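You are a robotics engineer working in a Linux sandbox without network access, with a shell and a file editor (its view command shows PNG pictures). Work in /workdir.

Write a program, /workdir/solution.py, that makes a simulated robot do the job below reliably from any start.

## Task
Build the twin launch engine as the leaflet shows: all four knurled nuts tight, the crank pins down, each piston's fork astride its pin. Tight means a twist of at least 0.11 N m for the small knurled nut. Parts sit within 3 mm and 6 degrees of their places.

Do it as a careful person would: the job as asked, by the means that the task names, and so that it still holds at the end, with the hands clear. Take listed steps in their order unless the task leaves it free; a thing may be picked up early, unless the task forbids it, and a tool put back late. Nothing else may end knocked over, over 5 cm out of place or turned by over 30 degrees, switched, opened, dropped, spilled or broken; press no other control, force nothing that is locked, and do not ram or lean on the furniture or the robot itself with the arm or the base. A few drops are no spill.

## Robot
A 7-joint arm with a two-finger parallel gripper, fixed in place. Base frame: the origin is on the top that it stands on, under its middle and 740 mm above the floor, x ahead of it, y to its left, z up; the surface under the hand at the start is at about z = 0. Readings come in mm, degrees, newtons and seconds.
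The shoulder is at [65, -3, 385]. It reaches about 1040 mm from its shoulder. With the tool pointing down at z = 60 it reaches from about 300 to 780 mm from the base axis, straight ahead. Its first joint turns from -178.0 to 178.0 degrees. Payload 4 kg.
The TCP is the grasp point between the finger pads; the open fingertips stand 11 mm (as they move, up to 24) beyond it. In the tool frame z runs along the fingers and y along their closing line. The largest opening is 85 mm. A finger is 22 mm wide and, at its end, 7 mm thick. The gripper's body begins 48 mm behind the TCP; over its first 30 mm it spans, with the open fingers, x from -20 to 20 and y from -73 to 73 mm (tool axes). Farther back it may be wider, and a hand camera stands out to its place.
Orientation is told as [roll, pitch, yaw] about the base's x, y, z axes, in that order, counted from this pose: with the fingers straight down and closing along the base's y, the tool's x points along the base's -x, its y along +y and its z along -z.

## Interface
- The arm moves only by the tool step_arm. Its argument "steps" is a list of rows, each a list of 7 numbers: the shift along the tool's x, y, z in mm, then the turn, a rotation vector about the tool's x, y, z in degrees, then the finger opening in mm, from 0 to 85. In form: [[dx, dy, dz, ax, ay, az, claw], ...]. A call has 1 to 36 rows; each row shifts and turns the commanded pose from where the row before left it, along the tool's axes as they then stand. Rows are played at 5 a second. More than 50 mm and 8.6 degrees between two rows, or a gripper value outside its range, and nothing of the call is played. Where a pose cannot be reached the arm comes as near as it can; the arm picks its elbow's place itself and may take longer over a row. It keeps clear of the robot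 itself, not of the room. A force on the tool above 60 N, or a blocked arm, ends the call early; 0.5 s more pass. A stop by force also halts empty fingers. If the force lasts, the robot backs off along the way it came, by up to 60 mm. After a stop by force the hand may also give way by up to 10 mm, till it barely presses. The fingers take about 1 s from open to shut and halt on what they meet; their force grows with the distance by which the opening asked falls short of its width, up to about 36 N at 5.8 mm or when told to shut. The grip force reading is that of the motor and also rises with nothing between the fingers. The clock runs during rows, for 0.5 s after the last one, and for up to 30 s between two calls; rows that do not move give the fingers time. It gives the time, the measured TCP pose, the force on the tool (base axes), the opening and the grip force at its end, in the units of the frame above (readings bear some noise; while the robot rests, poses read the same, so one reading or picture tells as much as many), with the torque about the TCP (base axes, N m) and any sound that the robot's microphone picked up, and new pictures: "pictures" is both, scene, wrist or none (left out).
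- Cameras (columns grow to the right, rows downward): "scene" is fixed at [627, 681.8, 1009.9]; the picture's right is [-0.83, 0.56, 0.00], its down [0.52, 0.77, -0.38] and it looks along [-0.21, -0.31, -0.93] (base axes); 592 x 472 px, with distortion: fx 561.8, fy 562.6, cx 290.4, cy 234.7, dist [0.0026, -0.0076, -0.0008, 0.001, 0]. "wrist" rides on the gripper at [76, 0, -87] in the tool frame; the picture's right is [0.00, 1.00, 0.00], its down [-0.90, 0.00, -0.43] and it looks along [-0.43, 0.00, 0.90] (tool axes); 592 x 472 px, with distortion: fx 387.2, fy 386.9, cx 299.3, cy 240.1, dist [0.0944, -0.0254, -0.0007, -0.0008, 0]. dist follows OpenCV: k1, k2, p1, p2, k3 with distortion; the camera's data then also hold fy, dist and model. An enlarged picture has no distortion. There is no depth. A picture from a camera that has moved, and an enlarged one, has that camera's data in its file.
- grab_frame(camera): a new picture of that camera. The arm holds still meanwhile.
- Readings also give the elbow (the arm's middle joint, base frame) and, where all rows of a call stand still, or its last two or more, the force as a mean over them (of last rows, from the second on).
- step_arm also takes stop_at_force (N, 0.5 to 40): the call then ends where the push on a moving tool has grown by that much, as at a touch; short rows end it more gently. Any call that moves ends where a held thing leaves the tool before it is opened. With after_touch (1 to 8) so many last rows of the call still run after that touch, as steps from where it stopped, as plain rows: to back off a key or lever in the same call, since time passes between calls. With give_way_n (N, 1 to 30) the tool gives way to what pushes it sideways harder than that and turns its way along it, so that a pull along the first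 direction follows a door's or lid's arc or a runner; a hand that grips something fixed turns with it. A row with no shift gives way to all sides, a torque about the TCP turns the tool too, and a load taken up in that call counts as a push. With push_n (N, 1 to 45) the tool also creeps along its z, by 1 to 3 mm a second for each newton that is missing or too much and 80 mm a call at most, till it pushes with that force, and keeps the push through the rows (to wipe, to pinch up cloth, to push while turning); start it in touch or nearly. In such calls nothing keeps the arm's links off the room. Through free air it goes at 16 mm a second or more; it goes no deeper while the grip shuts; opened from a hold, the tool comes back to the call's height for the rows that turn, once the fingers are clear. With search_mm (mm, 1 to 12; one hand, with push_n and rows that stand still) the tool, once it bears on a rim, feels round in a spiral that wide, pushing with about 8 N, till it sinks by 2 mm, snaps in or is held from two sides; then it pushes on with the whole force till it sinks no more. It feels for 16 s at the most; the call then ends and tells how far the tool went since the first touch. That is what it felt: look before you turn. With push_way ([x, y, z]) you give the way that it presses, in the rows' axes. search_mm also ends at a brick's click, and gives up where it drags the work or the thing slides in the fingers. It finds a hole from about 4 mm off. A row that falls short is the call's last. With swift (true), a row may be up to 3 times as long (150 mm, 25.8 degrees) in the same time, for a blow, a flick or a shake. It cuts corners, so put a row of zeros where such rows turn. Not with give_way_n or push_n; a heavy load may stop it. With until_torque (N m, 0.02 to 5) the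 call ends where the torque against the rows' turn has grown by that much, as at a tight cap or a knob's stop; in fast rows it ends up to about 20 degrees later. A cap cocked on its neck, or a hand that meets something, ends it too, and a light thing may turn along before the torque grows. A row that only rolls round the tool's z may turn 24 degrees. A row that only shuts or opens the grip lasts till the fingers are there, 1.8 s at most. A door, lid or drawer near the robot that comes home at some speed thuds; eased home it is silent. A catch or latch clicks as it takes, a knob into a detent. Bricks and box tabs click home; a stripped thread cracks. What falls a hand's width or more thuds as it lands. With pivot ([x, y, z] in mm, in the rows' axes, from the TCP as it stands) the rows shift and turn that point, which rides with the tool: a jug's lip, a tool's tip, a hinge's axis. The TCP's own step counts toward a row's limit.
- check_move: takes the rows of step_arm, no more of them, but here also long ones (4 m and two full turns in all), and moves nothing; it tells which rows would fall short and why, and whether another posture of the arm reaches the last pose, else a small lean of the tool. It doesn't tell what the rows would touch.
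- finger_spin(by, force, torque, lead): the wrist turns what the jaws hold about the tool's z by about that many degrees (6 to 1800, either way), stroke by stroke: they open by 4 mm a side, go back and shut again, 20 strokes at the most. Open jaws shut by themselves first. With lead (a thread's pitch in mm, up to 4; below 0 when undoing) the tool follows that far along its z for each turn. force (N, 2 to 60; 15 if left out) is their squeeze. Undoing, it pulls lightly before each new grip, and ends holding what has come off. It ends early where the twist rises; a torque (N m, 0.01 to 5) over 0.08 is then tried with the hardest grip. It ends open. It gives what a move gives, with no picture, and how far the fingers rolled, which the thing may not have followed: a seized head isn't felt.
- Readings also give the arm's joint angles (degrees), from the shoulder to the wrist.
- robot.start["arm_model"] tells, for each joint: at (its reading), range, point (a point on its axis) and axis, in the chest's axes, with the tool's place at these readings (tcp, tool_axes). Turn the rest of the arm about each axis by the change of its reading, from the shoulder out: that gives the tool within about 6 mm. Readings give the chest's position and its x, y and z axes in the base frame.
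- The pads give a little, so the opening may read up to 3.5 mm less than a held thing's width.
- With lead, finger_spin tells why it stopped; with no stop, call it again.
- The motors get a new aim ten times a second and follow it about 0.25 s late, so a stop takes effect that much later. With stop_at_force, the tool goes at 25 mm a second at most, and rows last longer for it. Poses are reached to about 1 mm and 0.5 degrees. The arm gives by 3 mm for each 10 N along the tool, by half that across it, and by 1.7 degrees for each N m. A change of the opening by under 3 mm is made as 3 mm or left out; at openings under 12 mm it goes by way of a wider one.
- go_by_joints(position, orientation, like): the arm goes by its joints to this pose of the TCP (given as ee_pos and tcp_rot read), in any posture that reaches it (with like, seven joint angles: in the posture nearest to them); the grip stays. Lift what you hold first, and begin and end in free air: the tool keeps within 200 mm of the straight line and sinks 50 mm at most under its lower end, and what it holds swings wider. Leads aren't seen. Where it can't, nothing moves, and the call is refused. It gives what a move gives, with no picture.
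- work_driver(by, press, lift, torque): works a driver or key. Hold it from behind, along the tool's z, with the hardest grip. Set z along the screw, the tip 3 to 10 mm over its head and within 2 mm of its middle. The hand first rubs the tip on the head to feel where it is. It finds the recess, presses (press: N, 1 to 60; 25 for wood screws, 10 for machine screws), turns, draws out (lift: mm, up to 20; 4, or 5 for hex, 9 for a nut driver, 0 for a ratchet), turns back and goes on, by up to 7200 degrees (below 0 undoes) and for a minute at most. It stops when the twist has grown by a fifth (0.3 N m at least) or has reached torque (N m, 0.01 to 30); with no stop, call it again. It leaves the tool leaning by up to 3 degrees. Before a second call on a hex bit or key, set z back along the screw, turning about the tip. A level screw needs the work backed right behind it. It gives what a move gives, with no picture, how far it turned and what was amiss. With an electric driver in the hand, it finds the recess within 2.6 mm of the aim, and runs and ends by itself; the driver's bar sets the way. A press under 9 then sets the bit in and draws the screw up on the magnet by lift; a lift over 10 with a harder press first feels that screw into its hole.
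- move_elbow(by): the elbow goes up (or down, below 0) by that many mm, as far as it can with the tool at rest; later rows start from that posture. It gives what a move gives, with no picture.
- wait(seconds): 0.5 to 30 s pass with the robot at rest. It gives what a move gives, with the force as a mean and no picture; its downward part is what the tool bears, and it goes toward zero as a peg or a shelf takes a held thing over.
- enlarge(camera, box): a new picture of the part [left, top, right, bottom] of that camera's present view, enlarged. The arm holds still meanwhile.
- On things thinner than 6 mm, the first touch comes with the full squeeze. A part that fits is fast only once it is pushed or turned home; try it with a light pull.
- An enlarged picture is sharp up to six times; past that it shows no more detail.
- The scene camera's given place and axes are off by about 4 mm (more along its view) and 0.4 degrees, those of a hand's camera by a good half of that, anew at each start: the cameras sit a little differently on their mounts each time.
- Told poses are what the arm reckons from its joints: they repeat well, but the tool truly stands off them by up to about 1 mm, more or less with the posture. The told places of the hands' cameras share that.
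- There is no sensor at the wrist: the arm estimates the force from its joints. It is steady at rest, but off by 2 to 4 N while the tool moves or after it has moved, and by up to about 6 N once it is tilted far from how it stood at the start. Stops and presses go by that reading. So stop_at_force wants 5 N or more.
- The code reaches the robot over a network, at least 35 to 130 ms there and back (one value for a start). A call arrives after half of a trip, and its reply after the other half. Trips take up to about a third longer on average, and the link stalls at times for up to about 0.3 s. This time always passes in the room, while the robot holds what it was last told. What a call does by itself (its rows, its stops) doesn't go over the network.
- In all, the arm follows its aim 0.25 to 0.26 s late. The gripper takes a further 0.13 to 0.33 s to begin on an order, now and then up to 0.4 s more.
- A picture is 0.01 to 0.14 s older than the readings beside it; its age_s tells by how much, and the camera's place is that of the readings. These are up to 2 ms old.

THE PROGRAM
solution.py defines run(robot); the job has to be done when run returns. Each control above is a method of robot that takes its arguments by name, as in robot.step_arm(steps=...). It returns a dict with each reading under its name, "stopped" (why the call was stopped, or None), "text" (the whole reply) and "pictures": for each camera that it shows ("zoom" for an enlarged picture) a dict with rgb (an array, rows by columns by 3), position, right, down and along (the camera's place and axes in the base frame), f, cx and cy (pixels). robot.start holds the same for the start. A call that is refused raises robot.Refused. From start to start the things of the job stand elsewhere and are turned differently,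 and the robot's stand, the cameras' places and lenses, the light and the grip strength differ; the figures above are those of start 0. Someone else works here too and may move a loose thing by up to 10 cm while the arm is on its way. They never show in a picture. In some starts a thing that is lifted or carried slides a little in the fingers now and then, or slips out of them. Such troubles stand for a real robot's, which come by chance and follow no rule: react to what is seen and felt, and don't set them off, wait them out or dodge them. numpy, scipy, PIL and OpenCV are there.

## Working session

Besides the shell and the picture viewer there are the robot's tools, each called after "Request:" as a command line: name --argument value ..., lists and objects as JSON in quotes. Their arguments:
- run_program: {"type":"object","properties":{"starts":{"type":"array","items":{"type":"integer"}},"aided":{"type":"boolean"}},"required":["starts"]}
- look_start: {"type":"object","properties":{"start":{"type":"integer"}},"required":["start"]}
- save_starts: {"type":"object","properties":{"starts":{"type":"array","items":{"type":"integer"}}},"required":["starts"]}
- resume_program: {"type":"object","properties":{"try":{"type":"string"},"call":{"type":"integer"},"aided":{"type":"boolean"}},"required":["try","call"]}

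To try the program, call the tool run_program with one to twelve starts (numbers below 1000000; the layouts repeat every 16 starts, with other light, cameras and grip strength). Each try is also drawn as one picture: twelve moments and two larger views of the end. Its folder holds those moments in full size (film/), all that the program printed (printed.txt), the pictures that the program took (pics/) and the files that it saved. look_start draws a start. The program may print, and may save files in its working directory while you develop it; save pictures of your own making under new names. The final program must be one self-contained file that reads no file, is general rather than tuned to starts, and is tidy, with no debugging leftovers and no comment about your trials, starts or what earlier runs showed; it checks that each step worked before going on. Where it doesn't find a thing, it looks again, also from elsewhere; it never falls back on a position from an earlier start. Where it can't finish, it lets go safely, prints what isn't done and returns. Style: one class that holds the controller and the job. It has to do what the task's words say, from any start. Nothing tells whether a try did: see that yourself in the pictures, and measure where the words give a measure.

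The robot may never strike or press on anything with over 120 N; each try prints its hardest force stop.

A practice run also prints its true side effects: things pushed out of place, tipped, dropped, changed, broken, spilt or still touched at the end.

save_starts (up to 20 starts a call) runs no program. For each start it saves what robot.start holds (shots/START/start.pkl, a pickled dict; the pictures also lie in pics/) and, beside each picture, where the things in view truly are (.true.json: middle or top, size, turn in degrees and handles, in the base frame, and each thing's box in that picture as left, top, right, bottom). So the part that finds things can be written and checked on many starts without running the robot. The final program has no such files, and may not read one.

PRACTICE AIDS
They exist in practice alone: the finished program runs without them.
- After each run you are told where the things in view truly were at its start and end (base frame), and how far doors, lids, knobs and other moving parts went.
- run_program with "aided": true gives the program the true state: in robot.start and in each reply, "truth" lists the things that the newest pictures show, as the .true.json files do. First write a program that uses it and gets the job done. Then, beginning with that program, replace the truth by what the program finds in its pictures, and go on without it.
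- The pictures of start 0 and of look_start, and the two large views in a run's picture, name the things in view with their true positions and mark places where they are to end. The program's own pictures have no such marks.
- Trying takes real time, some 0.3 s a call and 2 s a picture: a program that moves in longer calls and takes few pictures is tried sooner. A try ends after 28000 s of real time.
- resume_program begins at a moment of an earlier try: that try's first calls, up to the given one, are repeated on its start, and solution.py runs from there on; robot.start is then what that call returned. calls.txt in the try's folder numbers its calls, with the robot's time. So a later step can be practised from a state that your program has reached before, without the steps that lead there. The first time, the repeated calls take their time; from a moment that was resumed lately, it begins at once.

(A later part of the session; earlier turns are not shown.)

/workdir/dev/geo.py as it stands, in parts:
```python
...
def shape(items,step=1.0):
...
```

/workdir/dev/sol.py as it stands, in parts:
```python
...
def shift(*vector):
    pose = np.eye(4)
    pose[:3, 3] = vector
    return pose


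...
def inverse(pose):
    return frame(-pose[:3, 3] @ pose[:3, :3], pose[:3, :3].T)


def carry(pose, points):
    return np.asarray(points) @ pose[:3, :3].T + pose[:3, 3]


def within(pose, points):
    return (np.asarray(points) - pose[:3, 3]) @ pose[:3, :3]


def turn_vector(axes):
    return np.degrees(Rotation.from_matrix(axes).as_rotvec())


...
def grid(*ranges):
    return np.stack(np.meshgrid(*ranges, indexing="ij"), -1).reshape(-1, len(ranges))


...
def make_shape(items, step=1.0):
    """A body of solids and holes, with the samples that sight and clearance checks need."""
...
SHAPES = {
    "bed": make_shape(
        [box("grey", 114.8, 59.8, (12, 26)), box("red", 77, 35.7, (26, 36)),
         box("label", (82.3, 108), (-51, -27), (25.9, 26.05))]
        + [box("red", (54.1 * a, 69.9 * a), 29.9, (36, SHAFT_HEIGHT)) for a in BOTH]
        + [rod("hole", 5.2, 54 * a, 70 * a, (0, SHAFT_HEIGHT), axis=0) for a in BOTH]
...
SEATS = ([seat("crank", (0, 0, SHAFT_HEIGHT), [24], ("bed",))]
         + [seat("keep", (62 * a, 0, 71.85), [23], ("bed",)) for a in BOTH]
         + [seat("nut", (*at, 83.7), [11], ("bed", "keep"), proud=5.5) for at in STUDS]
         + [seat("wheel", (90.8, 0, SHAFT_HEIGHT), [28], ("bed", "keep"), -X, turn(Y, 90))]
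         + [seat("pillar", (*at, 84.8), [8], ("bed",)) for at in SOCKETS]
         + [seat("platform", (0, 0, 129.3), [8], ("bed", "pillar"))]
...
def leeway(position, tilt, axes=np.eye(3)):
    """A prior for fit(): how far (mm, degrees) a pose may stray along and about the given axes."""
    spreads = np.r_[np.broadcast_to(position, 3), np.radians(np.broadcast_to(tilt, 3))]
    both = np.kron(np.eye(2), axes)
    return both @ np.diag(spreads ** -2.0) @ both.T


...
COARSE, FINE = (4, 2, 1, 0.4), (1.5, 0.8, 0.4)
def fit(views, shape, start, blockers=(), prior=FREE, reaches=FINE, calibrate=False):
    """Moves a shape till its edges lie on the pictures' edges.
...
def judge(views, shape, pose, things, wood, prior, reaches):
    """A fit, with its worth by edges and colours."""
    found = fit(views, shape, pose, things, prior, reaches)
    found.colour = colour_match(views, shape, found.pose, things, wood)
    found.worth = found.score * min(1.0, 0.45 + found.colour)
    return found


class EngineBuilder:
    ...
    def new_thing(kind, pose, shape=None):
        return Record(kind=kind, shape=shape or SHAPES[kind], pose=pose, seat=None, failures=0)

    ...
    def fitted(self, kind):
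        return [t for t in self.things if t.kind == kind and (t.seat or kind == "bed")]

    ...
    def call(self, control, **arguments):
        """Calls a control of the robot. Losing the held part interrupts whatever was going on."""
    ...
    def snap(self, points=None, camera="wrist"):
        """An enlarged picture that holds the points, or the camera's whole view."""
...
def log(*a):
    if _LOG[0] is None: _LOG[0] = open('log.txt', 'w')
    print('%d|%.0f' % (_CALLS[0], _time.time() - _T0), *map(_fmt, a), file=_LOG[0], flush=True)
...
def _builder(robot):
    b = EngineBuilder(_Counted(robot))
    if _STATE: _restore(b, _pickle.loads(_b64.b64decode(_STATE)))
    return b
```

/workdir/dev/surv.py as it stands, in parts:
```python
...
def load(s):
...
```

```bash
cd /workdir; cat src/70_job.py; for f in dev/devtools.py dev/r1.py dev/r2.py dev/build.sh dev/show.sh dev/fake.py; do echo "## $f"; cat $f; done
```

```text
    # ------------------------------------------------------------ planning grips

    def standoff(self, thing, tool):
        """How far the tool backs off along itself till its fingertips are clear of a part."""
        return fingertip(20) + 12 - within(tool, carry(thing.pose, thing.shape.edges))[:, 2].min()

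    def rate_pick(self, thing, tool, width):
        """The cost and the opening for taking a part at a tool pose, or None."""
        closed = hand_shape(round(width))
        least = self.hand_room(tool, width, thing)
        if least < 0.6 or distance(thing.shape, within(thing.pose, carry(tool, closed.probes))).min() < -0.9:
            return None
        reached = self.posture(tool)
        back = self.standoff(thing, tool)
        if not reached or not postures(tool @ shift(0, 0, -back)) or not postures(shift(0, 0, 25) @ tool):
            return None
        options = []
        for spare in (12, 7, 4):
            opening = min(width + spare, FULL_OPENING)
            room = least
            for step in np.linspace(0, back, 2 + int(back / 12)):
                if room > 0.5:
                    room = min(room, self.hand_room(tool @ shift(0, 0, -step), opening))
            if room > 0.5:
                options.append((reached[0] + 2.5 / room, opening))
                if room > min(least, spare / 2) - 1:
                    break
        return min(options, default=None)

    def fitting(self, thing, seat, grasp, width):
        """The cost and the part's pose for the handiest way to fit what is so held, or None."""
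        options = []
        back = -self.kit[:3, :3] @ seat.way * (seat.entries[0] + 12)
        poses = self.kit @ seat.pose @ PARTS[seat.kind].alike
        tools = shift(0, 0, seat.proud) @ poses @ inverse(grasp)
        tilts = np.degrees(np.arccos(np.clip(-tools[:, 2, 2], -1, 1)))
        for number in np.flatnonzero(tilts < min(tilts.min() + 5, 95)):
            tool = tools[number]
            reached = self.posture(tool)
            if reached and postures(shift(*back) @ tool):
                room = self.hand_room(tool, min(width + 6, FULL_OPENING), thing)
                for clear in (shift(*back / 2) @ tool, shift(*back) @ tool, tool @ shift(0, 0, -20)):
                    if room > 0.5:
                        room = min(room, self.hand_room(clear, width + 3, thing))
                if room > 0.5:
                    options.append((reached[0] + tilts[number] / 25 + 1.5 / room + abs(reached[1][6]) / 200,
                                    poses[number]))
        return min(options, key=lambda option: option[0], default=None)

    def restings(self, kind, grasp, width):
        """Ways to set down what is so held: costs, and tool poses over the origin of a level top."""
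        hand, options = hand_shape(round(min(width + 6, FULL_OPENING))), []
        for tool in [FINGERS_DOWN @ turn(Y, tilt) for tilt in range(-65, 66, 5)]:
            points = carry(tool @ grasp, SHAPES[kind].edges)
            tool = shift(*-points.mean(0)[:2], -points[:, 2].min()) @ tool
            drop = max(0, 1.2 - (carry(tool, hand.probes)[:, 2] - hand.room).min())
            lean = lean_of(kind, tool @ grasp)
            options += [(cost + 1.5 * abs(lean - wanted) / spare + drop / 2 + angle_between(tool[:3, 2], -Z) / 60,
                         shift(0, 0, drop) @ tool)
                        for wanted, spare, cost in PARTS[kind].rests if abs(lean - wanted) <= spare and drop < 4]
        return sorted(options, key=lambda option: option[0])

    def plan(self, thing, seat):
        """The best grip on a part: one that can fit it, or else one that can set it down more handily."""
        part = PARTS[thing.kind]
        tools = thing.pose @ part.alike[:, None] @ np.array([grip.pose for grip in part.grips])
        tilts = np.degrees(np.arccos(np.clip(-tools[..., 2, 2], -1, 1)))
        spans = length(tools[..., :3, 3] - HAND * tools[..., :3, 2] - SHOULDER)
        priors = tilts / 30 + 3 * np.abs(tools[..., 2, 1]) + [grip.cost for grip in part.grips]
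        priors[(tilts > 68) | (spans > UPPER_ARM + FOREARM - 4)] = np.inf
        for direct in (True, False):
            sequels, found = {}, []
            for alike, number in zip(*np.unravel_index(np.argsort(priors, axis=None), priors.shape)):
                prior, grip, tool = priors[alike, number], part.grips[number], tools[alike, number]
                if prior > min([plan.cost - 1 for plan in found] + [20]) or len(found) > 40:
                    break
                if sequels.get(number, True) is None:
                    continue
                rated = self.rate_pick(thing, tool, grip.width)
                if rated and number not in sequels:
                    grasp = inverse(grip.pose)
                    sequels[number] = (self.fitting(thing, seat, grasp, grip.width) if direct else
                                       next(iter(self.restings(thing.kind, grasp, grip.width)), None))
                if rated and sequels[number]:
                    found.append(Record(cost=prior + rated[0] + sequels[number][0], tool=tool, width=grip.width,
                                        opening=rated[1], direct=direct))
            if found:
                return min(found, key=lambda plan: plan.cost)
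        return None

    # ------------------------------------------------------------ taking and letting go

    def reach(self, goal):
        if not self.travel(goal):
            raise InterruptedError("the arm found no free way")

    def grip(self, thing, tool, width, opening):
        """Shuts the fingers on a part, at a tool pose that a last look corrects."""
        grip = inverse(thing.pose) @ tool
        back = shift(0, 0, -self.standoff(thing, tool))
        self.set_claw(opening)
        self.reach(tool @ back)
        view = self.snap_thing(thing, 6)
        seen = judge([view], thing.shape, thing.pose, self.others(thing), self.wood, leeway((3, 3, 0.01), 0.01), COARSE)
        log("  pre", seen.score, seen.colour, seen.pose[:3, 3] - thing.pose[:3, 3])
        if seen.worth < 0.17 or length(seen.pose[:3, 3] - thing.pose[:3, 3]) > 3:
            raise InterruptedError(f"the {thing.kind} is no longer where it was")
        goal = seen.pose @ grip @ inverse(view.tool) @ self.tool
        if self.move(goal, 5, stop_at_force=12):
            self.set_claw(width - 9)
            self.width = width
            log("  closed", self.opening, width, self.reply["finger_force"])
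            if self.grip_holds():
                self.held, self.grasp = thing, inverse(grip)
                return
            self.set_claw(opening)
        self.move(goal @ back)
        raise InterruptedError(f"the fingers did not get hold of the {thing.kind}")

    def lift(self):
        """Lifts the held part clear of the holder or the place that it stood in."""
        thing = self.held
        stowed = self.room(carry(shift(0, 0, 12) @ thing.pose, thing.shape.points)).min() < 2
        if not self.move(shift(0, 0, 22 + 10 * stowed) @ self.aim, 3, stop_at_force=25):
            raise InterruptedError(f"the {thing.kind} is caught on something")
        self.look_in_hand()

    def look_in_hand(self):
        """Measures how the held part sits in the fingers, and gives the view."""
        thing = self.held
        view = self.snap_thing(thing)
        pads = leeway((3, 0.3, 3), (0.6, 8, 0.6), view.tool[:3, :3])
        found = judge([view], thing.shape, view.tool @ self.grasp, self.others(thing), self.wood, pads, COARSE)
        grasp = inverse(view.tool) @ found.pose
        log("  hand", self.opening, found.score, found.colour, grasp[:3, 3] - self.grasp[:3, 3], turn_vector(grasp[:3, :3] @ self.grasp[:3, :3].T))
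        if found.worth > 0.15:
            self.grasp = grasp
        thing.pose = view.tool @ self.grasp
        return view

    def let_go(self):
        """Opens the fingers and backs away from the part."""
        thing, self.held = self.held, None
        thing.pose = self.tool @ self.grasp
        spare = next((s for s in (14, 10) if self.hand_room(self.tool, min(self.width + s, FULL_OPENING), thing) > 1), 6)
        self.set_claw(self.width + spare)
        self.move(self.aim @ shift(0, 0, -self.standoff(thing, self.aim)), 8)

    def parking(self):
        """A tool pose for setting the held part down on a free piece of the board, or None."""
        thing, radius = self.held, self.held.shape.radius
        places = carry(self.kit, grid(np.arange(-340, 341, 15), np.arange(-160, 91, 15), [BOARD_TOP]))
        edge = -solid_distance(box("", 370, (-190, 120), 500), within(self.kit, places))
        free = np.min([edge] + [distance(t.shape, within(t.pose, places + height * Z))
                                for t in self.others(thing) if t.kind != "board" for height in (5, 40)], 0)
        costs = (60 / np.maximum(free - 0.8 * radius, 1) + np.abs(length(places[:, :2] - SHOULDER[:2]) - 480) / 150
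                 + length(places - self.tool[:3, 3]) / 600)
        restings = self.restings(thing.kind, self.grasp, self.width)[:3]
        options = [(costs[place] + cost, shift(*places[place]) @ turn(Z, yaw) @ resting)
                   for place in np.argsort(costs)[:60:3] for cost, resting in restings for yaw in range(0, 360, 30)]
        rated = []
        for cost, tool in sorted(options, key=lambda option: option[0]):
            reached = self.posture(tool)
            if (reached and self.room(carry(tool @ self.grasp, thing.shape.points) + 4 * Z).min() > 3
                    and min(self.hand_room(tool @ shift(0, 0, -back), min(self.width + 8, FULL_OPENING)) for back in (0, 20, 40)) > 0.5):
                rated.append((cost + reached[0], tool))
            if len(rated) > 12:
                break
        return min(rated, key=lambda option: option[0], default=(0, None))[1]

    def set_down(self):
        """Puts the held part on a free piece of the board."""
        tool, before, edges = self.parking(), self.grasp, self.held.shape.edges
        log("  park", tool is not None and within(self.kit, tool[:3, 3]), tool is not None and lean_of(self.held.kind, tool @ self.grasp))
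        if tool is None:
            raise InterruptedError(f"there is no room to set the {self.held.kind} down")
        self.reach(shift(0, 0, 25) @ tool)
        self.look_in_hand()
        sunk = carry(tool @ before, edges)[:, 2].min() - carry(tool @ self.grasp, edges)[:, 2].min()
        if self.move(shift(0, 0, sunk + 4) @ tool, 6, stop_at_force=8):
            self.move(shift(0, 0, sunk) @ tool, 1, stop_at_force=6)
        self.let_go()

    # ------------------------------------------------------------ fitting

    def guide_offset(self, seat):
        """How the engine's parts that guide a part to its seat stand off their known places."""
        guides = [thing for kind in seat.guides for thing in self.fitted(kind)]
        solids = [Record(**{**vars(solid), "pose": inverse(self.kit) @ thing.pose @ solid.pose})
                  for thing in guides for solid in thing.shape.solids + thing.shape.holes]
        mouth = self.kit @ shift(*seat.pose[:3, 3])
        if seat.kind in ("pillar", "piston"):
            mouth[2, 3] = SOCKET_TOP + 10 if seat.kind == "pillar" else 175
        view = self.snap(carry(mouth, grid([-55, 55], [-45, 45], [-25, 0])))
        others = [thing for thing in self.things if not any(thing is guide for guide in guides)]
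        found = fit([view], make_shape(solids, 1.3), self.kit, others, leeway(0.7, 0.01))
        log("  guide", found.score, found.extent, within(self.kit, found.pose[:3, 3]))
        return found.pose[:3, 3] - self.kit[:3, 3] if found.score > 0.25 else np.zeros(3)

    def line_up(self, seat, pose):
        """The tool pose that puts the held part on its seat, going by what the camera sees of both."""
        self.look_in_hand()
        pose = shift(*self.guide_offset(seat)) @ pose
        if PARTS[seat.kind].round:
            pose = nearest_alike(seat.kind, pose, self.held.pose)
        elif seat.kind == "crank":
            _, y, z = self.held.pose[:3, 2] @ pose[:3, :3]
            pose = pose @ turn(X, np.degrees(np.arctan2(-y, z)))
        return pose @ inverse(self.held.pose) @ self.tool

    def push(self, goal, way, depth, stride):
        """Pushes the held part on till it is depth before its place. Tells how far before that it stopped."""
        for force in (7, 12):
            if self.move(shift(*-way * depth) @ goal, stride, stop_at_force=force):
                break
            log("  stop", within(goal, self.tool[:3, 3]), self.reply["ft_force"])
            if (goal[:3, 3] - self.tool[:3, 3]) @ way < max(depth, 0) + 1:
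                break
        return (goal[:3, 3] - self.tool[:3, 3]) @ way - depth

    def insert(self, seat):
        """Brings the held part to its seat and pushes it home."""
        chosen = self.fitting(self.held, seat, self.grasp, self.width)
        if chosen is None:
            raise InterruptedError(f"the {seat.kind} cannot be fitted as it is held")
        way = self.kit[:3, :3] @ seat.way
        self.reach(shift(*-way * (seat.entries[0] + 12)) @ chosen[1] @ inverse(self.grasp))
        goal = self.line_up(seat, chosen[1])
        for entry in seat.entries:
            self.push(goal, way, entry + 3, 4)
            goal = self.line_up(seat, chosen[1])
            self.move(shift(*-way * (entry + 2)) @ goal)
            self.push(goal, way, max(entry - 5, seat.proud + 2), 1.2)
        self.push(goal, way, seat.proud + 2, 2.5)
        short = self.push(shift(*-way * seat.proud) @ goal, way, -2.5, 1) - 2.5
        log("  home", seat.kind, short, within(goal, self.tool[:3, 3]), self.reply["ft_force"])
        if short > 2:
            _save(self, "stuck")
            raise RuntimeError("stuck")

    def sits(self, thing, seat):
        """Measures a part on its seat, relative to what guides it."""
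        view = self.snap_thing(thing)
        found = judge([view], thing.shape, thing.pose, self.others(thing), self.wood, leeway(2, 3), COARSE)
        thing.pose = shift(*-self.guide_offset(seat)) @ found.pose
        log("  sits", found.score, found.colour, within(self.kit, thing.pose[:3, 3]) - seat.pose[:3, 3], misfit(seat.kind, thing.pose, self.kit @ seat.pose))

    def screw(self, nut, seat):
        """Runs a nut down its stud and tightens it till the fingers slip on its knurl."""
        place = self.kit @ seat.pose
        stroke = ([[0, 0, 0, 0, 0, 0, 0]] + [[0, 0, 0.05, 0, 0, 24, 0]] * 8
                  + [[0, 0, 0, 0, 0, 0, 25]] + [[0, 0, 0, 0, 0, -24, 25]] * 8)
        self.claw, seated = 25.0, 0
        for _ in range(14):
            self.call("step_arm", steps=stroke * 2)
            self.aim = self.aim @ shift(0, 0, 0.8)
            nut.pose = self.tool @ self.grasp
            view = self.snap_thing(nut, 8)
            found = judge([view], nut.shape, nut.pose, self.others(nut), self.wood, leeway(2, 2), COARSE)
            height = found.pose[2, 3] - place[2, 3] - self.guide_offset(seat)[2]
            log("  nut", found.score, height, within(view.tool @ self.grasp, found.pose[:3, 3]), self.reply["ft_force"])
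            seated += height < 0.7
            if seated == 3:
                break
            self.move(shift(*found.pose[:3, 3] - (view.tool @ self.grasp)[:3, 3]) @ self.aim)
        self.call("finger_spin", by=90, lead=0.8, torque=0.12)
        self.aim = self.tool

    # ------------------------------------------------------------ the job

    def install(self, seat):
        """One attempt at a step of the leaflet."""
        thing = min(self.loose(seat.kind), key=lambda t: (t.failures, length(t.pose[:3, 3] - self.kit[:3, 3])))
        thing.failures += 1
        self.set_claw(FULL_OPENING)
        self.inspect(thing)
        plan = self.plan(thing, seat)
        log("plan", plan and (plan.cost, plan.direct, plan.width, plan.opening, angle_between(plan.tool[:3, 2], -Z)))
        if plan is None:
            raise InterruptedError(f"the {thing.kind} cannot be gripped where it lies")
        self.grip(thing, plan.tool, plan.width, plan.opening)
        self.lift()
        if not plan.direct:
            thing.failures = 0
            return self.set_down()
        self.insert(seat)
        if seat.kind == "nut":
            self.held = None
            self.screw(thing, seat)
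            self.held = thing
        self.let_go()
        self.sits(thing, seat)
        thing.seat = seat
        if seat.kind != "crank":
            thing.pose = self.kit @ seat.pose

    def attempt(self, seat):
        try:
            if self.held:
                self.set_down()
            if not self.loose(seat.kind) or self.last_seen is not None:
                self.look_for_missing()
            if self.loose(seat.kind):
                self.install(seat)
        except InterruptedError as trouble:
            log("TROUBLE", trouble)

    def filled(self, seat):
        return any(thing.seat is seat for thing in self.things)

    def build(self):
        self.find_kit()
        self.survey()
        for seat in SEATS:
            for _ in range(8):
                if not self.filled(seat):
                    self.attempt(seat)


def run(robot):
    EngineBuilder(robot).build()
## dev/devtools.py


import pickle as _pickle, time as _time, os as _os, base64 as _b64
_T0 = _time.time(); _CALLS = [0]; _B = [None]
def _fmt(x):
    if isinstance(x, (float, np.floating)): return '%.2f' % x
    if isinstance(x, np.ndarray): return '[' + ' '.join('%.1f' % v if abs(v) > 20 else '%.2f' % v for v in x.ravel()) + ']'
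    if isinstance(x, (tuple, list)): return '(' + ' '.join(map(_fmt, x)) + ')'
    return str(x)
_LOG = [None]
def log(*a):
    if _LOG[0] is None: _LOG[0] = open('log.txt', 'w')
    print('%d|%.0f' % (_CALLS[0], _time.time() - _T0), *map(_fmt, a), file=_LOG[0], flush=True)
_USUAL = ('time', 'ee_pos', 'tcp_rot', 'ft_', 'opening', 'finger_force', 'joint', 'elbow', 'chest', 'mean force')
class _Counted:
    def __init__(self, robot):
        self._r = robot; self.start = dict(robot.start); self.Refused = robot.Refused
        if _STATE:
            self.start = dict(robot.wait(seconds=0.5)); _CALLS[0] += 1
            self.start['pictures'] = {c: robot.grab_frame(camera=c)['pictures'][c] for c in ('wrist', 'scene')}; _CALLS[0] += 2
    def __getattr__(self, name):
        f = getattr(self._r, name)
        def g(**k):
            try: r = f(**k)
            except self.Refused as e:
                log('   ! refused', name, str(e)[:300]); raise
            _CALLS[0] += 1
            extra = [l for l in r.get('text', '').split('\n') if l and not l.startswith(_USUAL)]
            if extra and name not in ('enlarge', 'grab_frame'): log('   !', name, ' | '.join(extra))
            return r
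        return g
def _state(b):
    return dict(kit=b.kit, mount=b.mount, wood=b.wood, aim=b.aim, claw=b.claw, grasp=b.grasp, width=getattr(b, 'width', None), calls=_CALLS[0],
        things=[dict(kind=t.kind, pose=t.pose, seat=next((i for i, s in enumerate(SEATS) if s is t.seat), None), failures=t.failures, held=t is b.held,
                     solids=[vars(s) for s in t.shape.solids] if t.kind == 'cloth' else None) for t in b.things])
def _save(b, tag=''):
    _pickle.dump(_state(b), open('state_%04d%s.pkl' % (_CALLS[0], tag), 'wb'))
def _restore(b, s):
    for k in ('kit', 'mount', 'wood', 'aim', 'claw', 'grasp', 'width'): setattr(b, k, s[k])
    b.things = []; _CALLS[0] += s['calls']
    for d in s['things']:
        t = b.new_thing(d['kind'], d['pose'], make_shape([Record(**x) for x in d['solids']], 8.0) if d['solids'] else None)
        t.seat = None if d['seat'] is None else SEATS[d['seat']]; t.failures = d['failures']; b.things.append(t)
        if d['held']: b.held = t
def _builder(robot):
    b = EngineBuilder(_Counted(robot))
    if _STATE: _restore(b, _pickle.loads(_b64.b64decode(_STATE)))
    return b
## dev/r1.py


def run(robot):
    b = _builder(robot)
    if not _STATE: b.find_kit(); b.survey(); _save(b)
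    for seat in SEATS:
        for k in range(4):
            if b.filled(seat): break
            log('== seat', seat.kind, seat.pose[:3, 3]); b.attempt(seat); _save(b)
        if not b.filled(seat): break
## dev/r2.py


def run(robot):
    b = _builder(robot)
    for name in ('move', 'swing', 'travel', 'fitting', 'swing_is_clear'):
        def wrap(f, name=name):
            def g(*a, **k):
                r = f(*a, **k); log(name, r if isinstance(r, (bool, np.bool_)) or r is None else 'x'); return r
            return g
        setattr(b, name, wrap(getattr(b, name)))
    b.install(SEATS[0]); log(b.reply['text'])
## dev/build.sh
#!/bin/bash
# usage: build.sh [dev override file [state pickle]]
cd /workdir; cat src/*.py dev/devtools.py > dev/sol.py; cp dev/sol.py solution.py
if [ -n "$2" ]; then echo "_STATE = '$(base64 -w0 $2)'" >> solution.py; else echo "_STATE = None" >> solution.py; fi
if [ -n "$1" ]; then cat "$1" >> solution.py; fi
## dev/show.sh
#!/bin/bash
sed -e 's/the force on the tool changed by as much as was asked.*/FORCE/' -e 's/the twist at the wrist rose to the torque asked for/TWIST/' "$1/log.txt" | grep -v -e '! step_arm stopped in row [0-9]*: FORCE' -e '   measure (' -e '   level ' | cut -c1-${2:-170}
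## dev/fake.py
from ov import *
import sol
sol.log=lambda *a: print(*map(sol._fmt,a))
class Fake:
    class Refused(Exception): pass
    def __init__(self, tool, joints=None, opening=85):
        self.tool=tool; self.q=postures(tool)[0][1] if joints is None else np.array(joints); self.o=opening; self.start=self.reply(); self.trace=[]
    def reply(self):
        return {'ee_pos':self.tool[:3,3].tolist(),'tcp_rot':Rotation.from_matrix((self.tool@FINGERS_DOWN)[:3,:3]).as_euler('xyz',degrees=True).tolist(),'joint angles':list(self.q),'opening':self.o,'stopped':None,'text':'','finger_force':0}
    def step_arm(self,steps,**k):
        for r in steps: self.tool=self.tool@shift(*r[:3])@turn(np.array(r[3:6]),1)
        p=postures(self.tool)
        if p: self.q=min((q for _,q in p),key=lambda q:length(q-self.q))
        self.trace.append(('step',self.tool[:3,3].round())); return self.reply()
    def go_by_joints(self,position,orientation,like):
        self.tool=frame(position,Rotation.from_euler('xyz',orientation,degrees=True).as_matrix())@FINGERS_DOWN; self.q=np.array(like); self.trace.append(('swing',self.tool[:3,3].round(),self.q.round())); return self.reply()
    def wait(self,seconds): return self.reply()
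def builder(state,tool=None,**k):
    b=EngineBuilder(Fake(shift(400,0,350)@FINGERS_DOWN if tool is None else tool,**k)); s=pickle.load(open(state,'rb')); sol._restore(b,s); b.aim=b.tool; return b
```

```bash
cd /workdir; ls runs | tail -12; ls runs/025_start1 | head -40; dev/show.sh runs/025_start1 200 | sed -n 20,140p
```

```text
014_start1
015_start1
016_start1
017_start1
018_start1
019_start1
020_start1
021_start1
022_start1
023_start1
024_start1
025_start1
calls.txt
film
film.png
log.txt
pics
printed.txt
solution.py
state_0051.pkl
state_0087.pkl
state_0128.pkl
state_0165.pkl
state_0179.pkl
state_0291.pkl
state_0345.pkl
state_0380stuck.pkl
73|67   hand 20.20 0.64 0.73 [0.11 0.01 -0.11] [0.02 0.08 -0.01]
74|68   guide 0.61 828.74 [0.07 -0.17 -0.05]
77|69   hand 20.20 0.63 0.72 [-0.05 0.00 0.06] [-0.05 -0.02 0.00]
78|70   guide 0.60 809.14 [-0.01 -0.43 -0.27]
82|73   stop [-0.19 -0.16 -0.13] (-1.30 -0.50 -1.40)
82|73   home crank 0.12 [-0.19 -0.16 -0.13] (-1.30 -0.50 -1.40)
87|75   guide 0.58 937.09 [0.10 -0.36 -0.16]
87|75   sits 0.58 0.56 [-0.02 0.11 -0.12] (0.18 1.45)
87|75 == seat keep [-62.0 0.00 71.8]
98|82 inspect keep 2 [-265.3 -75.2 18.17] 0.00 0.64 0.80 (0.91 0.66)
98|84 plan (2.52 True 57.70 69.70 0.00)
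104|89   pre 0.64 0.64 [-0.05 0.35 -0.00]
106|91   closed 58.00 57.70 21.90
109|93   hand 58.00 0.68 0.64 [0.08 -0.02 0.34] [-0.23 2.18 -0.14]
114|96   hand 58.00 0.68 0.49 [-0.01 0.01 -0.04] [-0.12 0.14 -0.08]
115|97   guide 0.59 907.56 [0.04 -0.16 -0.07]
118|99   hand 58.00 0.68 0.49 [0.06 -0.00 -0.07] [0.09 0.05 -0.00]
119|99   guide 0.58 840.55 [0.15 -0.24 -0.26]
123|104   stop [-0.23 0.14 -0.56] (-2.50 -1.00 2.70)
123|104   home keep 0.57 [-0.23 0.14 -0.56] (-2.50 -1.00 2.70)
128|107   guide 0.54 947.11 [0.21 -0.15 -0.49]
128|107   sits 0.68 0.36 [0.11 -0.14 0.64] (0.65 3.37)
128|107 == seat keep [62.0 0.00 71.8]
137|113 inspect keep 2 [-317.2 -112.2 19.15] 0.00 0.66 0.96 (0.43 2.72)
137|113 plan (1.69 True 57.70 69.70 0.00)
141|116   pre 0.63 0.95 [0.61 -0.12 -0.00]
143|118   closed 58.00 57.70 22.30
146|120   hand 58.00 0.65 0.95 [-0.87 0.11 0.39] [-0.21 0.02 -0.26]
151|124   hand 58.00 0.67 0.65 [-0.17 -0.13 0.34] [0.15 2.37 0.09]
152|125   guide 0.54 1102.20 [-0.15 -0.08 -0.34]
155|126   hand 58.00 0.67 0.65 [-0.03 -0.00 0.00] [0.07 -0.08 0.10]
156|127   guide 0.53 1036.80 [0.00 -0.41 -0.14]
160|133   stop [-0.04 0.00 -0.61] (-2.30 -1.30 1.30)
160|133   home keep 0.61 [-0.04 0.00 -0.61] (-2.30 -1.30 1.30)
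165|136   guide 0.55 1156.40 [-0.18 -0.39 -0.03]
165|136   sits 0.68 0.64 [0.04 -0.24 0.23] (0.32 2.92)
165|136 == seat nut [-62.0 -21.0 83.7]
173|142 inspect nut 2 [-117.2 -170.1 17.53] 0.00 0.31 0.42 (1.10 0.20)
173|142 plan (0.84 True 16.90 28.90 0.00)
179|146   pre 0.01 0.03 [-1.63 5.81 -0.00]
179|146 TROUBLE the nut is no longer where it was
179|146 == seat nut [-62.0 -21.0 83.7]
190|153 inspect nut 2 [-216.1 -129.5 17.77] 0.00 0.57 0.81 (0.46 2.75)
190|156 plan (1.74 True 16.90 28.90 0.00)
196|160   pre 0.46 0.99 [-0.53 -0.20 0.00]
198|162   closed 16.90 16.90 20.20
201|164   hand 16.90 0.52 0.96 [0.33 0.20 0.00] [0.11 0.66 -0.00]
206|167   hand 16.90 0.57 0.92 [0.04 0.01 -0.07] [0.05 -0.32 -0.00]
207|168   guide 0.52 1087.53 [-0.18 0.32 -0.93]
210|169   hand 16.90 0.56 0.92 [0.02 -0.00 -0.03] [0.05 0.02 -0.00]
211|170   guide 0.52 1022.45 [-0.19 0.32 -0.96]
215|174   stop [0.11 0.22 -0.63] (-0.10 0.00 2.10)
215|174   home nut 0.63 [0.07 0.24 -6.13] (-0.10 0.00 2.10)
219|187   guide 0.51 1018.90 [-0.33 -0.01 -0.86]
219|187   nut 0.57 5.63 [-1.21 0.62 1.37] (-0.90 0.20 0.80)
224|200   guide 0.49 1012.49 [-0.19 0.03 -0.81]
224|200   nut 0.58 5.29 [0.62 -0.31 1.75] (-0.30 -1.00 1.70)
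229|214   guide 0.49 1005.18 [-0.01 -0.24 -0.62]
229|214   nut 0.58 4.72 [-0.79 -0.02 0.41] (-1.00 1.70 0.60)
234|227   guide 0.49 1018.35 [0.12 -0.31 -0.92]
234|227   nut 0.57 4.34 [0.47 -0.14 1.28] (-1.90 -0.90 1.90)
239|241   guide 0.49 1006.43 [0.02 -0.51 -0.86]
239|241   nut 0.58 4.10 [-0.57 0.07 1.42] (-0.90 0.60 1.30)
244|255   guide 0.48 1002.57 [0.21 -0.64 -0.80]
244|255   nut 0.57 3.54 [-0.39 -0.07 1.04] (0.30 -0.40 1.20)
249|271   guide 0.48 1010.45 [0.37 -0.84 -0.73]
249|271   nut 0.58 3.19 [0.12 -0.31 1.29] (1.10 -0.20 1.30)
254|287   guide 0.48 1008.90 [0.66 -0.83 -0.68]
254|287   nut 0.57 2.74 [-0.79 0.09 1.46] (0.10 -0.80 0.70)
259|305   guide 0.48 1010.05 [0.88 -1.02 -0.59]
259|305   nut 0.56 2.32 [-0.06 0.35 1.48] (-1.60 0.40 1.10)
264|322   guide 0.49 1004.17 [1.10 -1.26 -0.68]
264|322   nut 0.56 2.24 [-0.17 0.07 1.38] (0.40 0.30 0.60)
269|340   guide 0.49 1003.47 [1.20 -1.06 -0.47]
269|340   nut 0.56 1.76 [0.23 -0.06 0.65] (-0.80 0.10 0.40)
274|354   guide 0.48 987.57 [1.08 -1.24 -0.43]
274|354   nut 0.57 1.29 [-0.30 -0.42 1.16] (0.20 1.80 0.10)
279|369   guide 0.48 1000.96 [1.37 -1.43 -0.65]
279|369   nut 0.56 1.34 [-0.12 0.62 1.56] (0.00 0.90 0.90)
281|380    ! step_arm heard: thud | stopped in row 27: the held thing left the tool; the commanded pose is now the measured one
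284|383   guide 0.08 1294.39 [0.01 -0.40 0.85]
284|383   nut 0.00 -1.59 [-0.88 0.45 -0.06] (-2.10 -1.80 1.10)
286|387    ! finger_spin fingers rolled: 0.0 | strokes: 0 | stopped: the jaws are shut, and hold nothing
291|390   guide 0.08 1323.55 [-0.06 1.56 0.15]
291|390   sits 0.15 0.34 [-1.53 -3.91 -2.15] (4.71 2.71)
291|390 == seat nut [-62.0 21.0 83.7]
300|396 inspect nut 2 [-321.8 -18.50 18.20] 0.00 0.53 0.97 (2.05 0.82)
300|397 plan (2.37 True 16.90 28.90 0.00)
306|400   pre 0.59 0.82 [0.27 -0.07 0.00]
308|401   closed 16.90 16.90 22.20
311|403   hand 16.90 0.58 0.97 [0.51 0.18 0.22] [0.04 0.48 -0.00]
316|407   hand 16.90 0.63 0.83 [-0.01 0.02 0.01] [-0.02 -0.01 0.00]
317|407   guide 0.06 1283.47 [-0.26 0.41 0.17]
320|408   hand 16.90 0.63 0.87 [0.05 0.01 -0.06] [-0.02 0.00 0.00]
321|409   guide 0.06 1207.84 [1.30 -0.15 0.55]
325|411   home nut -2.88 [-0.06 0.51 -2.62] (-1.70 1.00 2.00)
329|422   guide 0.07 1175.10 [0.04 -1.03 1.01]
329|422   nut 0.10 -0.67 [2.66 -5.10 -1.78] (-1.30 0.10 -0.60)
334|434   guide 0.10 1071.07 [1.15 0.08 -1.54]
334|434   nut 0.20 -3.25 [1.01 -0.33 -1.07] (-0.70 0.20 -0.30)
339|451   guide 0.10 1087.81 [0.55 0.89 -1.29]
339|451   nut 0.23 -6.89 [0.50 -2.59 -2.47] (-1.20 0.00 0.70)
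340|461    ! finger_spin fingers rolled: 90.0 | strokes: 2
345|464   guide 0.11 1208.57 [1.47 -0.94 -1.25]
345|464   sits 0.17 0.52 [4.43 -3.41 -4.77] (7.35 1.55)
345|464 == seat nut [62.0 -21.0 83.7]
354|471 inspect nut 2 [-384.2 -145.7 5.92] 0.00 0.57 0.72 (0.77 1.61)
354|471 plan (1.11 True 16.90 28.90 0.00)
360|475   pre 0.55 1.00 [-0.32 0.25 0.00]
362|476   closed 16.90 16.90 19.00
365|479   hand 16.90 0.52 1.00 [0.28 0.19 0.42] [0.05 0.42 -0.00]
370|485   hand 16.90 0.57 0.97 [0.09 0.01 -0.13] [-0.03 0.14 0.00]
371|486   guide 0.15 1977.33 [0.96 -0.07 0.15]
374|487   hand 16.90 0.58 0.97 [-0.09 -0.00 0.13] [0.01 -0.06 -0.00]
375|488   guide 0.15 1778.24 [-0.41 -0.54 0.73]
379|492   stop [0.81 0.20 -4.15] (0.50 0.40 3.60)
380|495   home nut 3.75 [0.62 0.20 -9.25] (-0.50 -1.40 14.50)
```

```bash
cd /workdir; sed -n 205,222p runs/025_start1/calls.txt | cut -c1-220; python3 -c "
import json
t=json.load(open('shots/1/pics/000_scene.true.json')) if __import__('os').path.exists('shots/1/pics/000_scene.true.json') else None
import glob; print(glob.glob('shots/1/*')+glob.glob('shots/1/pics/*'))
print(type(t)); 
x=t if isinstance(t,list) else t.get('things',t)
for e in (x[:6] if isinstance(x,list) else list(x.items())[:6]): print(e)
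"; cat dev/truthlib.py
```

```text
205 343.9 s wait
206 343.9 s enlarge
207 344.1 s enlarge
208 345.4 s step_arm
209 346.5 s wait
210 346.6 s enlarge
211 346.7 s enlarge
212 347.7 s step_arm
213 349.2 s step_arm
214 350.0 s step_arm
215 351.8 s step_arm
216 364.7 s step_arm
217 365.8 s wait
218 365.8 s enlarge
219 366.0 s enlarge
220 367.0 s step_arm
221 380.3 s step_arm
222 381.3 s wait
['shots/1/start.pkl', 'shots/1/pics', 'shots/1/pics/000_wrist.true.json', 'shots/1/pics/000_scene.png', 'shots/1/pics/000_wrist.json', 'shots/1/pics/000_scene.json', 'shots/1/pics/000_scene.true.json', 'shots/1/pics/000_wrist.png']
<class 'dict'>
{'name': 'bright twin crank', 'centre': [560.0, 326.0, 30.0], 'size': [186.0, 20.0, 27.0], 'yaw': 90.0, 'tilt': 0, 'foot_top_z': [17.0, 44.0], 'box': [262, 257, 339, 311]}
{'name': 'brass bearing keep', 'centre': [532.0, 8.0, 18.0], 'size': [16.0, 58.0, 12.0], 'yaw': -175.0, 'tilt': 0, 'foot_top_z': [12.0, 24.0], 'box': [142, 352, 173, 379]}
{'name': 'brass bearing keep', 'centre': [495.0, 60.0, 18.0], 'size': [16.0, 58.0, 12.0], 'yaw': 90.0, 'tilt': 0, 'foot_top_z': [12.0, 24.0], 'box': [160, 320, 183, 350]}
{'name': 'maroon disc wheel', 'centre': [606.0, 416.0, 48.0], 'size': [22.0, 72.0, 72.0], 'yaw': -162.0, 'tilt': 8, 'foot_top_z': [7.0, 88.0], 'box': [338, 258, 365, 291]}
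{'name': 'turned pillar', 'centre': [513.0, 122.0, 61.0], 'size': [12.0, 12.0, 95.0], 'yaw': 90.0, 'tilt': 0, 'foot_top_z': [13.0, 108.0], 'box': [193, 310, 206, 327]}
{'name': 'turned pillar', 'centre': [463.0, 122.0, 61.0], 'size': [12.0, 12.0, 95.0], 'yaw': 90.0, 'tilt': 0, 'foot_top_z': [13.0, 108.0], 'box': [179, 289, 193, 306]}
import json, pickle, numpy as np
from scipy.spatial.transform import Rotation as Rot
def things(s): return json.load(open(f'/workdir/shots/{s%16}/pics/000_scene.true.json'))['things']
def bedframe(s):
    t=things(s);pl=[x for x in t if 'platform' in x['name']][0]
    R=Rot.from_euler('z',pl['yaw'],degrees=True).as_matrix()
    return np.array(pl['centre'])-R@[-262,57,24],R
```

View /workdir/runs/025_start1/film.png

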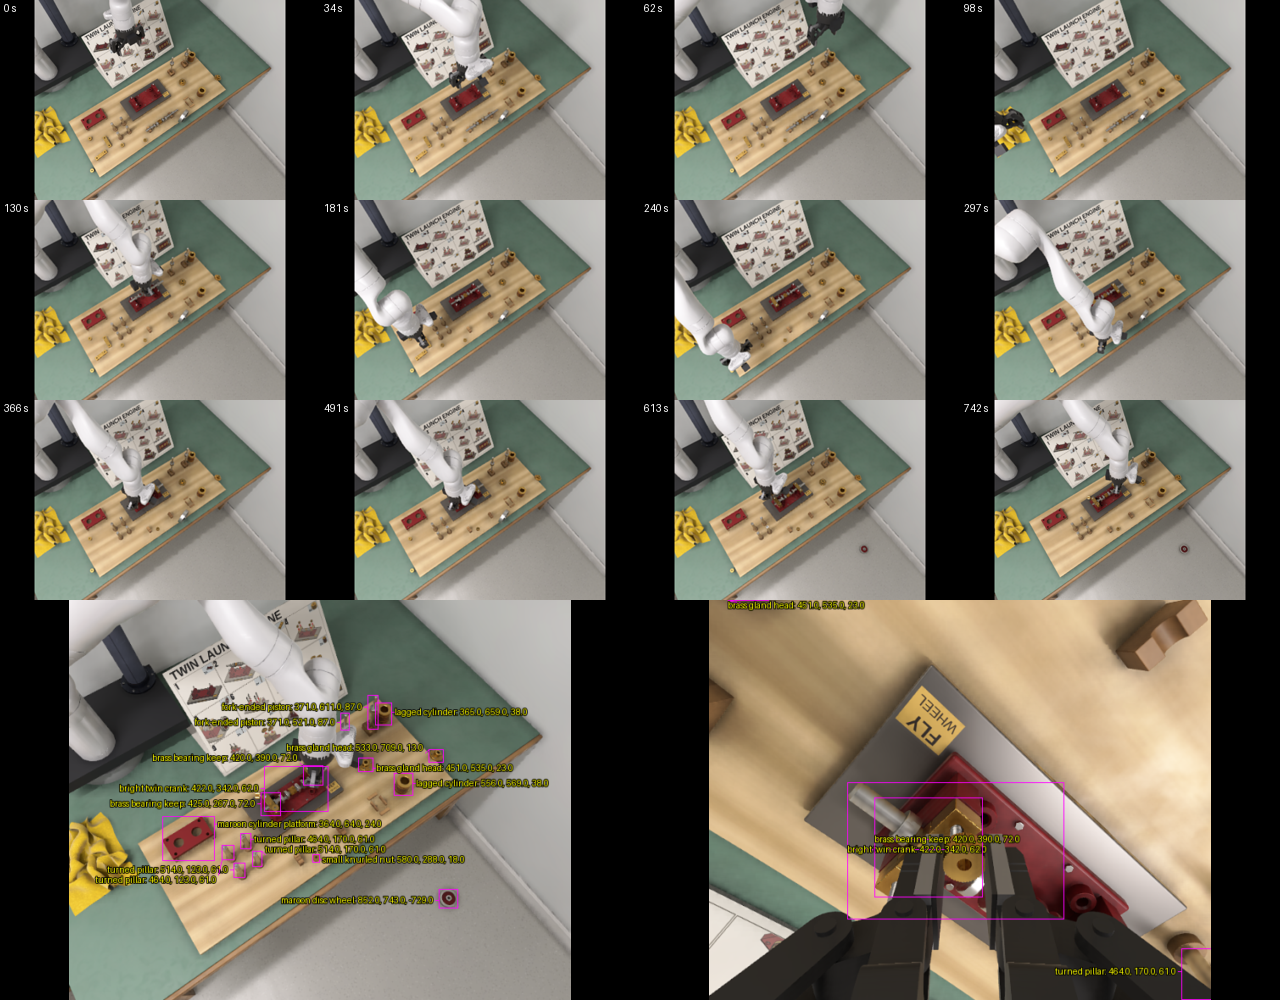

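```bash
cd /workdir; python3 -c "
import json
t=json.load(open('shots/1/pics/000_scene.true.json'))
print({k:v for k,v in t.items() if k!='things'})
for e in t['things']: print(e['name'],e['centre'],e['yaw'],e['tilt'], {k:v for k,v in e.items() if k not in ('name','centre','yaw','tilt','box','size','foot_top_z')})
"; cat runs/025_start1/printed.txt | tail -5; for r in 013 014 015 016 017 018 019 020 021; do echo == $r; grep -h -i "finger_spin" runs/${r}_start1/log.txt runs/${r}_start1/printed.txt 2>/dev/null | cut -c1-200 | head -8; done
```

```text
{'time_s': 0.0}
bright twin crank [560.0, 326.0, 30.0] 90.0 0 {}
brass bearing keep [532.0, 8.0, 18.0] -175.0 0 {}
brass bearing keep [495.0, 60.0, 18.0] 90.0 0 {}
maroon disc wheel [606.0, 416.0, 48.0] -162.0 8 {}
turned pillar [513.0, 122.0, 61.0] 90.0 0 {}
turned pillar [463.0, 122.0, 61.0] 90.0 0 {}
turned pillar [513.0, 169.0, 61.0] 90.0 0 {}
turned pillar [463.0, 169.0, 61.0] 90.0 0 {}
maroon cylinder platform [363.0, 63.0, 24.0] 90.0 0 {}
lagged cylinder [555.0, 568.0, 38.0] 90.0 0 {}
fork-ended piston [370.0, 520.0, 87.0] 90.0 0 {}
brass gland head [450.0, 534.0, 23.0] 71.0 0 {}
lagged cylinder [364.0, 658.0, 38.0] -149.0 0 {}
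fork-ended piston [370.0, 610.0, 87.0] 90.0 0 {}
brass gland head [533.0, 707.0, 13.0] 56.0 18 {}
small knurled nut [590.0, 208.0, 18.0] 87.0 0 {}
    self.insert(seat)
    ~~~~~~~~~~~^^^^^^
  File "solution.py", line 1558, in insert
    raise RuntimeError("stuck")
RuntimeError: stuck
== 013
== 014
== 015
208|120    ! finger_spin the grip shut on nothing ()
== 016
== 017
278|259    ! finger_spin the twist at the wrist rose to the torque asked for ()
== 018
== 019
== 020
== 021
295|40    ! finger_spin the twist at the wrist rose to the torque asked for ()
297|51    ! finger_spin the twist at the wrist rose to the torque asked for ()
299|62    ! finger_spin the twist at the wrist rose to the torque asked for ()
301|71    ! finger_spin the twist at the wrist rose to the torque asked for ()
307|116    ! finger_spin the twist at the wrist rose to the torque asked for ()
```

```bash
cd /workdir; sed -n 274,286p runs/025_start1/calls.txt; cat > dev/r2.py <<'EOF'


def bed_fit(b, name=None):
    seat = SEATS[3]
    guides = [thing for kind in seat.guides for thing in b.fitted(kind)]
    solids = [Record(**{**vars(solid), "pose": inverse(b.kit) @ thing.pose @ solid.pose})
              for thing in guides for solid in thing.shape.solids + thing.shape.holes]
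    view = b.snap(carry(b.kit @ shift(*seat.pose[:3, 3]), grid([-55, 55], [-45, 45], [-25, 0])))
    others = [thing for thing in b.things if not any(thing is guide for guide in guides)]
    others.append(b.new_thing("nut", b.kit @ seat.pose @ shift(0, 0, 2)))
    found = fit([view], make_shape(solids, 1.3), b.kit, others, leeway((3, 3, 0.7), (0.01, 0.01, 2)), COARSE)
    stud = carry(found.pose, seat.pose[:3, 3])
    nut = judge([view], SHAPES["nut"], shift(*stud + 2 * Z) @ shift(0,0,0), guides, b.wood, leeway((1, 1, 3), 0.01), COARSE)
    if name: cv2.imwrite(name + '.png', view.rgb[..., ::-1])
    log("   bed", found.score, within(b.kit, stud) - seat.pose[:3, 3], 'yaw', turn_vector(found.pose[:3, :3] @ b.kit[:3, :3].T)[2],
        'nut', nut.score, nut.pose[:3, 3] - stud, 'in tool', within(view.tool, nut.pose[:3, 3]))
def show(b, tag):
    r = b.reply
    log(tag, r['time'], within(b.kit, b.tool[:3, 3]) - SEATS[3].pose[:3, 3], np.array(r['tcp_rot']), 'F', np.array(r['ft_force']), 'T', np.array(r['ft_torque']), r['opening'], r['finger_force'])
def run(robot):
    b = _builder(robot)
    show(b, 'start'); bed_fit(b, 'a')
    for k in range(3):
        b.call('step_arm', steps=[[0, 0, 0, 0, 0, 0, 0]] * 2); show(b, 'shut')
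        for j in range(4):
            b.call('step_arm', steps=[[0, 0, 0.05, 0, 0, 24, 0]] * 2); show(b, ' roll')
        b.call('step_arm', steps=[[0, 0, 0, 0, 0, 0, 25]] * 2); show(b, 'open')
        b.call('step_arm', steps=[[0, 0, 0, 0, 0, -24, 25]] * 8 + [[0, 0, 0, 0, 0, 0, 25]] * 2); show(b, 'back')
        bed_fit(b, 'b%d' % k)
EOF
dev/build.sh dev/r2.py runs/025_start1/state_0179.pkl
```

```text
274 538.6 s enlarge
275 539.6 s step_arm
276 552.7 s step_arm
277 553.8 s wait
278 553.8 s enlarge
279 553.9 s enlarge
280 554.9 s step_arm
281 565.4 s step_arm
282 566.4 s wait
283 566.5 s enlarge
284 566.6 s enlarge
285 568.1 s step_arm
286 570.5 s finger_spin
```

Request:
resume_program --try "025_start1" --call 280

```text
start 1: the program ran to its end; ended at 590 s after 28 calls; force stops 0; side effects: none; picture: runs/026_start1/film.png
truly, at the start (base frame, mm): bright twin crank middle [560.0, 326.0, 30.0], turned 90.0 degrees; brass bearing keep middle [532.0, 8.0, 18.0], turned -175.0 degrees; brass bearing keep middle [495.0, 60.0, 18.0], turned 90.0 degrees; maroon disc wheel middle [606.0, 416.0, 48.0], turned -162.0 degrees; turned pillar middle [513.0, 122.0, 61.0], turned 90.0 degrees; turned pillar middle [463.0, 122.0, 61.0], turned 90.0 degrees; turned pillar middle [513.0, 169.0, 61.0], turned 90.0 degrees; turned pillar middle [463.0, 169.0, 61.0], turned 90.0 degrees; maroon cylinder platform middle [363.0, 63.0, 24.0], turned 90.0 degrees; lagged cylinder middle [555.0, 568.0, 38.0], turned 90.0 degrees; fork-ended piston middle [370.0, 520.0, 87.0], turned 90.0 degrees; brass gland head middle [450.0, 534.0, 23.0], turned 71.0 degrees; lagged cylinder middle [364.0, 658.0, 38.0], turned -149.0 degrees; fork-ended piston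 middle [370.0, 610.0, 87.0], turned 90.0 degrees; brass gland head middle [533.0, 707.0, 13.0], turned 56.0 degrees; small knurled nut middle [590.0, 208.0, 18.0], turned 87.0 degrees
truly, at the end (base frame, mm): bright twin crank middle [422.0, 340.0, 62.0], turned 90.0 degrees; brass bearing keep middle [422.0, 388.0, 72.0], turned -90.0 degrees; brass bearing keep middle [422.0, 265.0, 72.0], turned 90.0 degrees; maroon disc wheel middle [607.0, 418.0, 48.0], turned -162.0 degrees; turned pillar middle [514.0, 123.0, 61.0], turned 90.0 degrees; turned pillar middle [464.0, 123.0, 61.0], turned 90.0 degrees; turned pillar middle [514.0, 170.0, 61.0], turned 90.0 degrees; turned pillar middle [464.0, 170.0, 61.0], turned 90.0 degrees; maroon cylinder platform middle [364.0, 64.0, 24.0], turned 90.0 degrees; lagged cylinder middle [556.0, 569.0, 38.0], turned 90.0 degrees; fork-ended piston middle [371.0, 521.0, 87.0], turned 90.0 degrees; brass gland head middle [451.0, 535.0, 23.0], turned 71.0 degrees; lagged cylinder middle [365.0, 659.0, 38.0], turned -148.0 degrees; fork-ended piston middle [371.0, 611.0, 87.0], turned 90.0 degrees; brass gland head middle [534.0, 708.0, 13.0], turned 57.0 degrees; small knurled nut middle [581.0, 288.0, 18.0], turned 96.0 degrees
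```

```bash
cd /workdir; dev/show.sh runs/026_start1 200
```

```text
182|270 start 556.00 [5.13 -7.46 22.6] [0.40 -0.40 -150.1] F [-2.00 0.50 1.20] T [0.06 -0.13 0.01] 24.80 0.10
183|271    bed 0.49 [1.19 -1.33 -0.93] yaw 0.18 nut 0.55 [0.32 0.14 0.88] in tool [-7.07 -0.18 22.6]
184|272 shut 557.90 [5.33 -7.26 22.7] [0.40 -0.40 -150.1] F [-1.90 1.50 2.00] T [0.08 -0.14 -0.02] 16.90 27.10
185|273  roll 559.10 [-0.37 -8.16 22.6] [0.90 0.20 162.1] F [0.10 -7.40 1.90] T [-0.32 -0.06 0.28] 16.90 26.70
186|275  roll 560.20 [-0.67 -2.56 22.1] [1.20 0.80 114.1] F [-6.50 -8.80 3.20] T [-0.12 0.17 0.28] 16.90 26.00
187|276  roll 561.40 [4.93 -2.86 22.0] [0.70 0.70 66.0] F [-8.50 -1.40 1.70] T [0.33 -0.18 0.09] 16.90 26.60
188|278  roll 562.60 [4.13 -7.36 22.6] [-0.30 0.50 18.00] F [-0.80 -3.20 0.50] T [0.04 0.08 0.25] 16.90 26.60
189|279 open 564.00 [5.43 -7.16 22.3] [-0.30 0.50 18.00] F [-1.20 -0.40 0.00] T [0.13 -0.16 0.16] 24.80 0.00
190|281 back 567.40 [4.93 -7.16 22.3] [0.40 -0.30 -150.1] F [-2.30 1.00 1.60] T [-0.12 -0.17 0.06] 24.80 0.00
191|282    bed 0.49 [1.28 -1.46 -0.89] yaw 0.18 nut 0.55 [0.41 0.23 1.03] in tool [-6.69 -0.30 22.4]
192|283 shut 569.10 [5.33 -7.06 22.5] [0.40 -0.30 -150.2] F [-2.40 1.70 1.30] T [-0.01 -0.22 -0.01] 16.90 27.10
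193|284  roll 570.30 [-0.07 -7.96 22.4] [0.80 0.00 162.0] F [-0.90 -6.80 2.30] T [-0.10 -0.13 0.19] 16.90 27.00
194|286  roll 571.60 [-0.97 -2.86 21.7] [1.20 0.50 114.0] F [-7.40 -10.10 6.20] T [0.01 0.16 0.22] 16.90 26.60
195|287  roll 572.80 [4.83 -2.86 21.3] [0.60 0.80 66.1] F [-6.50 -1.40 1.00] T [0.06 0.10 0.33] 16.90 26.60
196|288  roll 574.00 [3.93 -7.06 22.4] [-0.30 0.50 17.80] F [-3.50 -2.30 1.00] T [-0.02 -0.05 -0.06] 16.90 26.90
197|289 open 575.30 [5.13 -6.56 21.7] [-0.30 0.40 18.00] F [0.60 -0.30 2.60] T [0.22 -0.08 0.12] 24.80 0.10
198|291 back 578.70 [5.53 -6.86 21.8] [0.20 -0.50 -149.8] F [-1.40 -0.40 1.40] T [0.33 -0.29 0.00] 24.80 0.00
199|292    bed 0.49 [1.56 -1.39 -0.92] yaw 0.20 nut 0.57 [0.31 0.13 0.85] in tool [-6.94 0.19 21.9]
200|293 shut 580.50 [5.53 -6.96 21.9] [0.20 -0.50 -149.9] F [-1.00 -0.70 1.00] T [0.49 -0.24 0.00] 16.90 26.70
201|294  roll 581.60 [-0.27 -8.26 21.4] [0.90 -0.10 161.9] F [-1.10 -6.80 1.50] T [-0.14 -0.21 0.36] 16.90 27.00
202|296  roll 583.00 [-0.37 -2.66 20.9] [1.20 0.50 113.9] F [-6.90 -8.30 4.00] T [-0.22 0.22 0.16] 17.30 26.60
203|297  roll 584.20 [5.23 -2.76 20.8] [0.50 0.90 66.3] F [-7.30 -2.30 3.00] T [0.15 0.12 0.34] 16.90 26.50
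204|299  roll 585.40 [3.93 -7.06 21.0] [-0.30 0.40 17.90] F [-1.90 -1.90 1.10] T [-0.19 -0.13 0.12] 16.90 26.90
205|300 open 586.80 [5.33 -6.96 21.0] [-0.40 0.40 17.90] F [-0.60 0.20 0.70] T [0.13 0.04 0.02] 24.80 0.10
206|302 back 590.20 [4.73 -7.06 20.4] [0.20 -0.30 -150.1] F [-1.10 0.70 0.10] T [0.08 -0.12 -0.08] 24.80 0.00
207|303    bed 0.49 [1.46 -1.50 -0.56] yaw 0.24 nut 0.57 [0.29 0.14 0.86] in tool [-6.61 -0.47 20.4]
```

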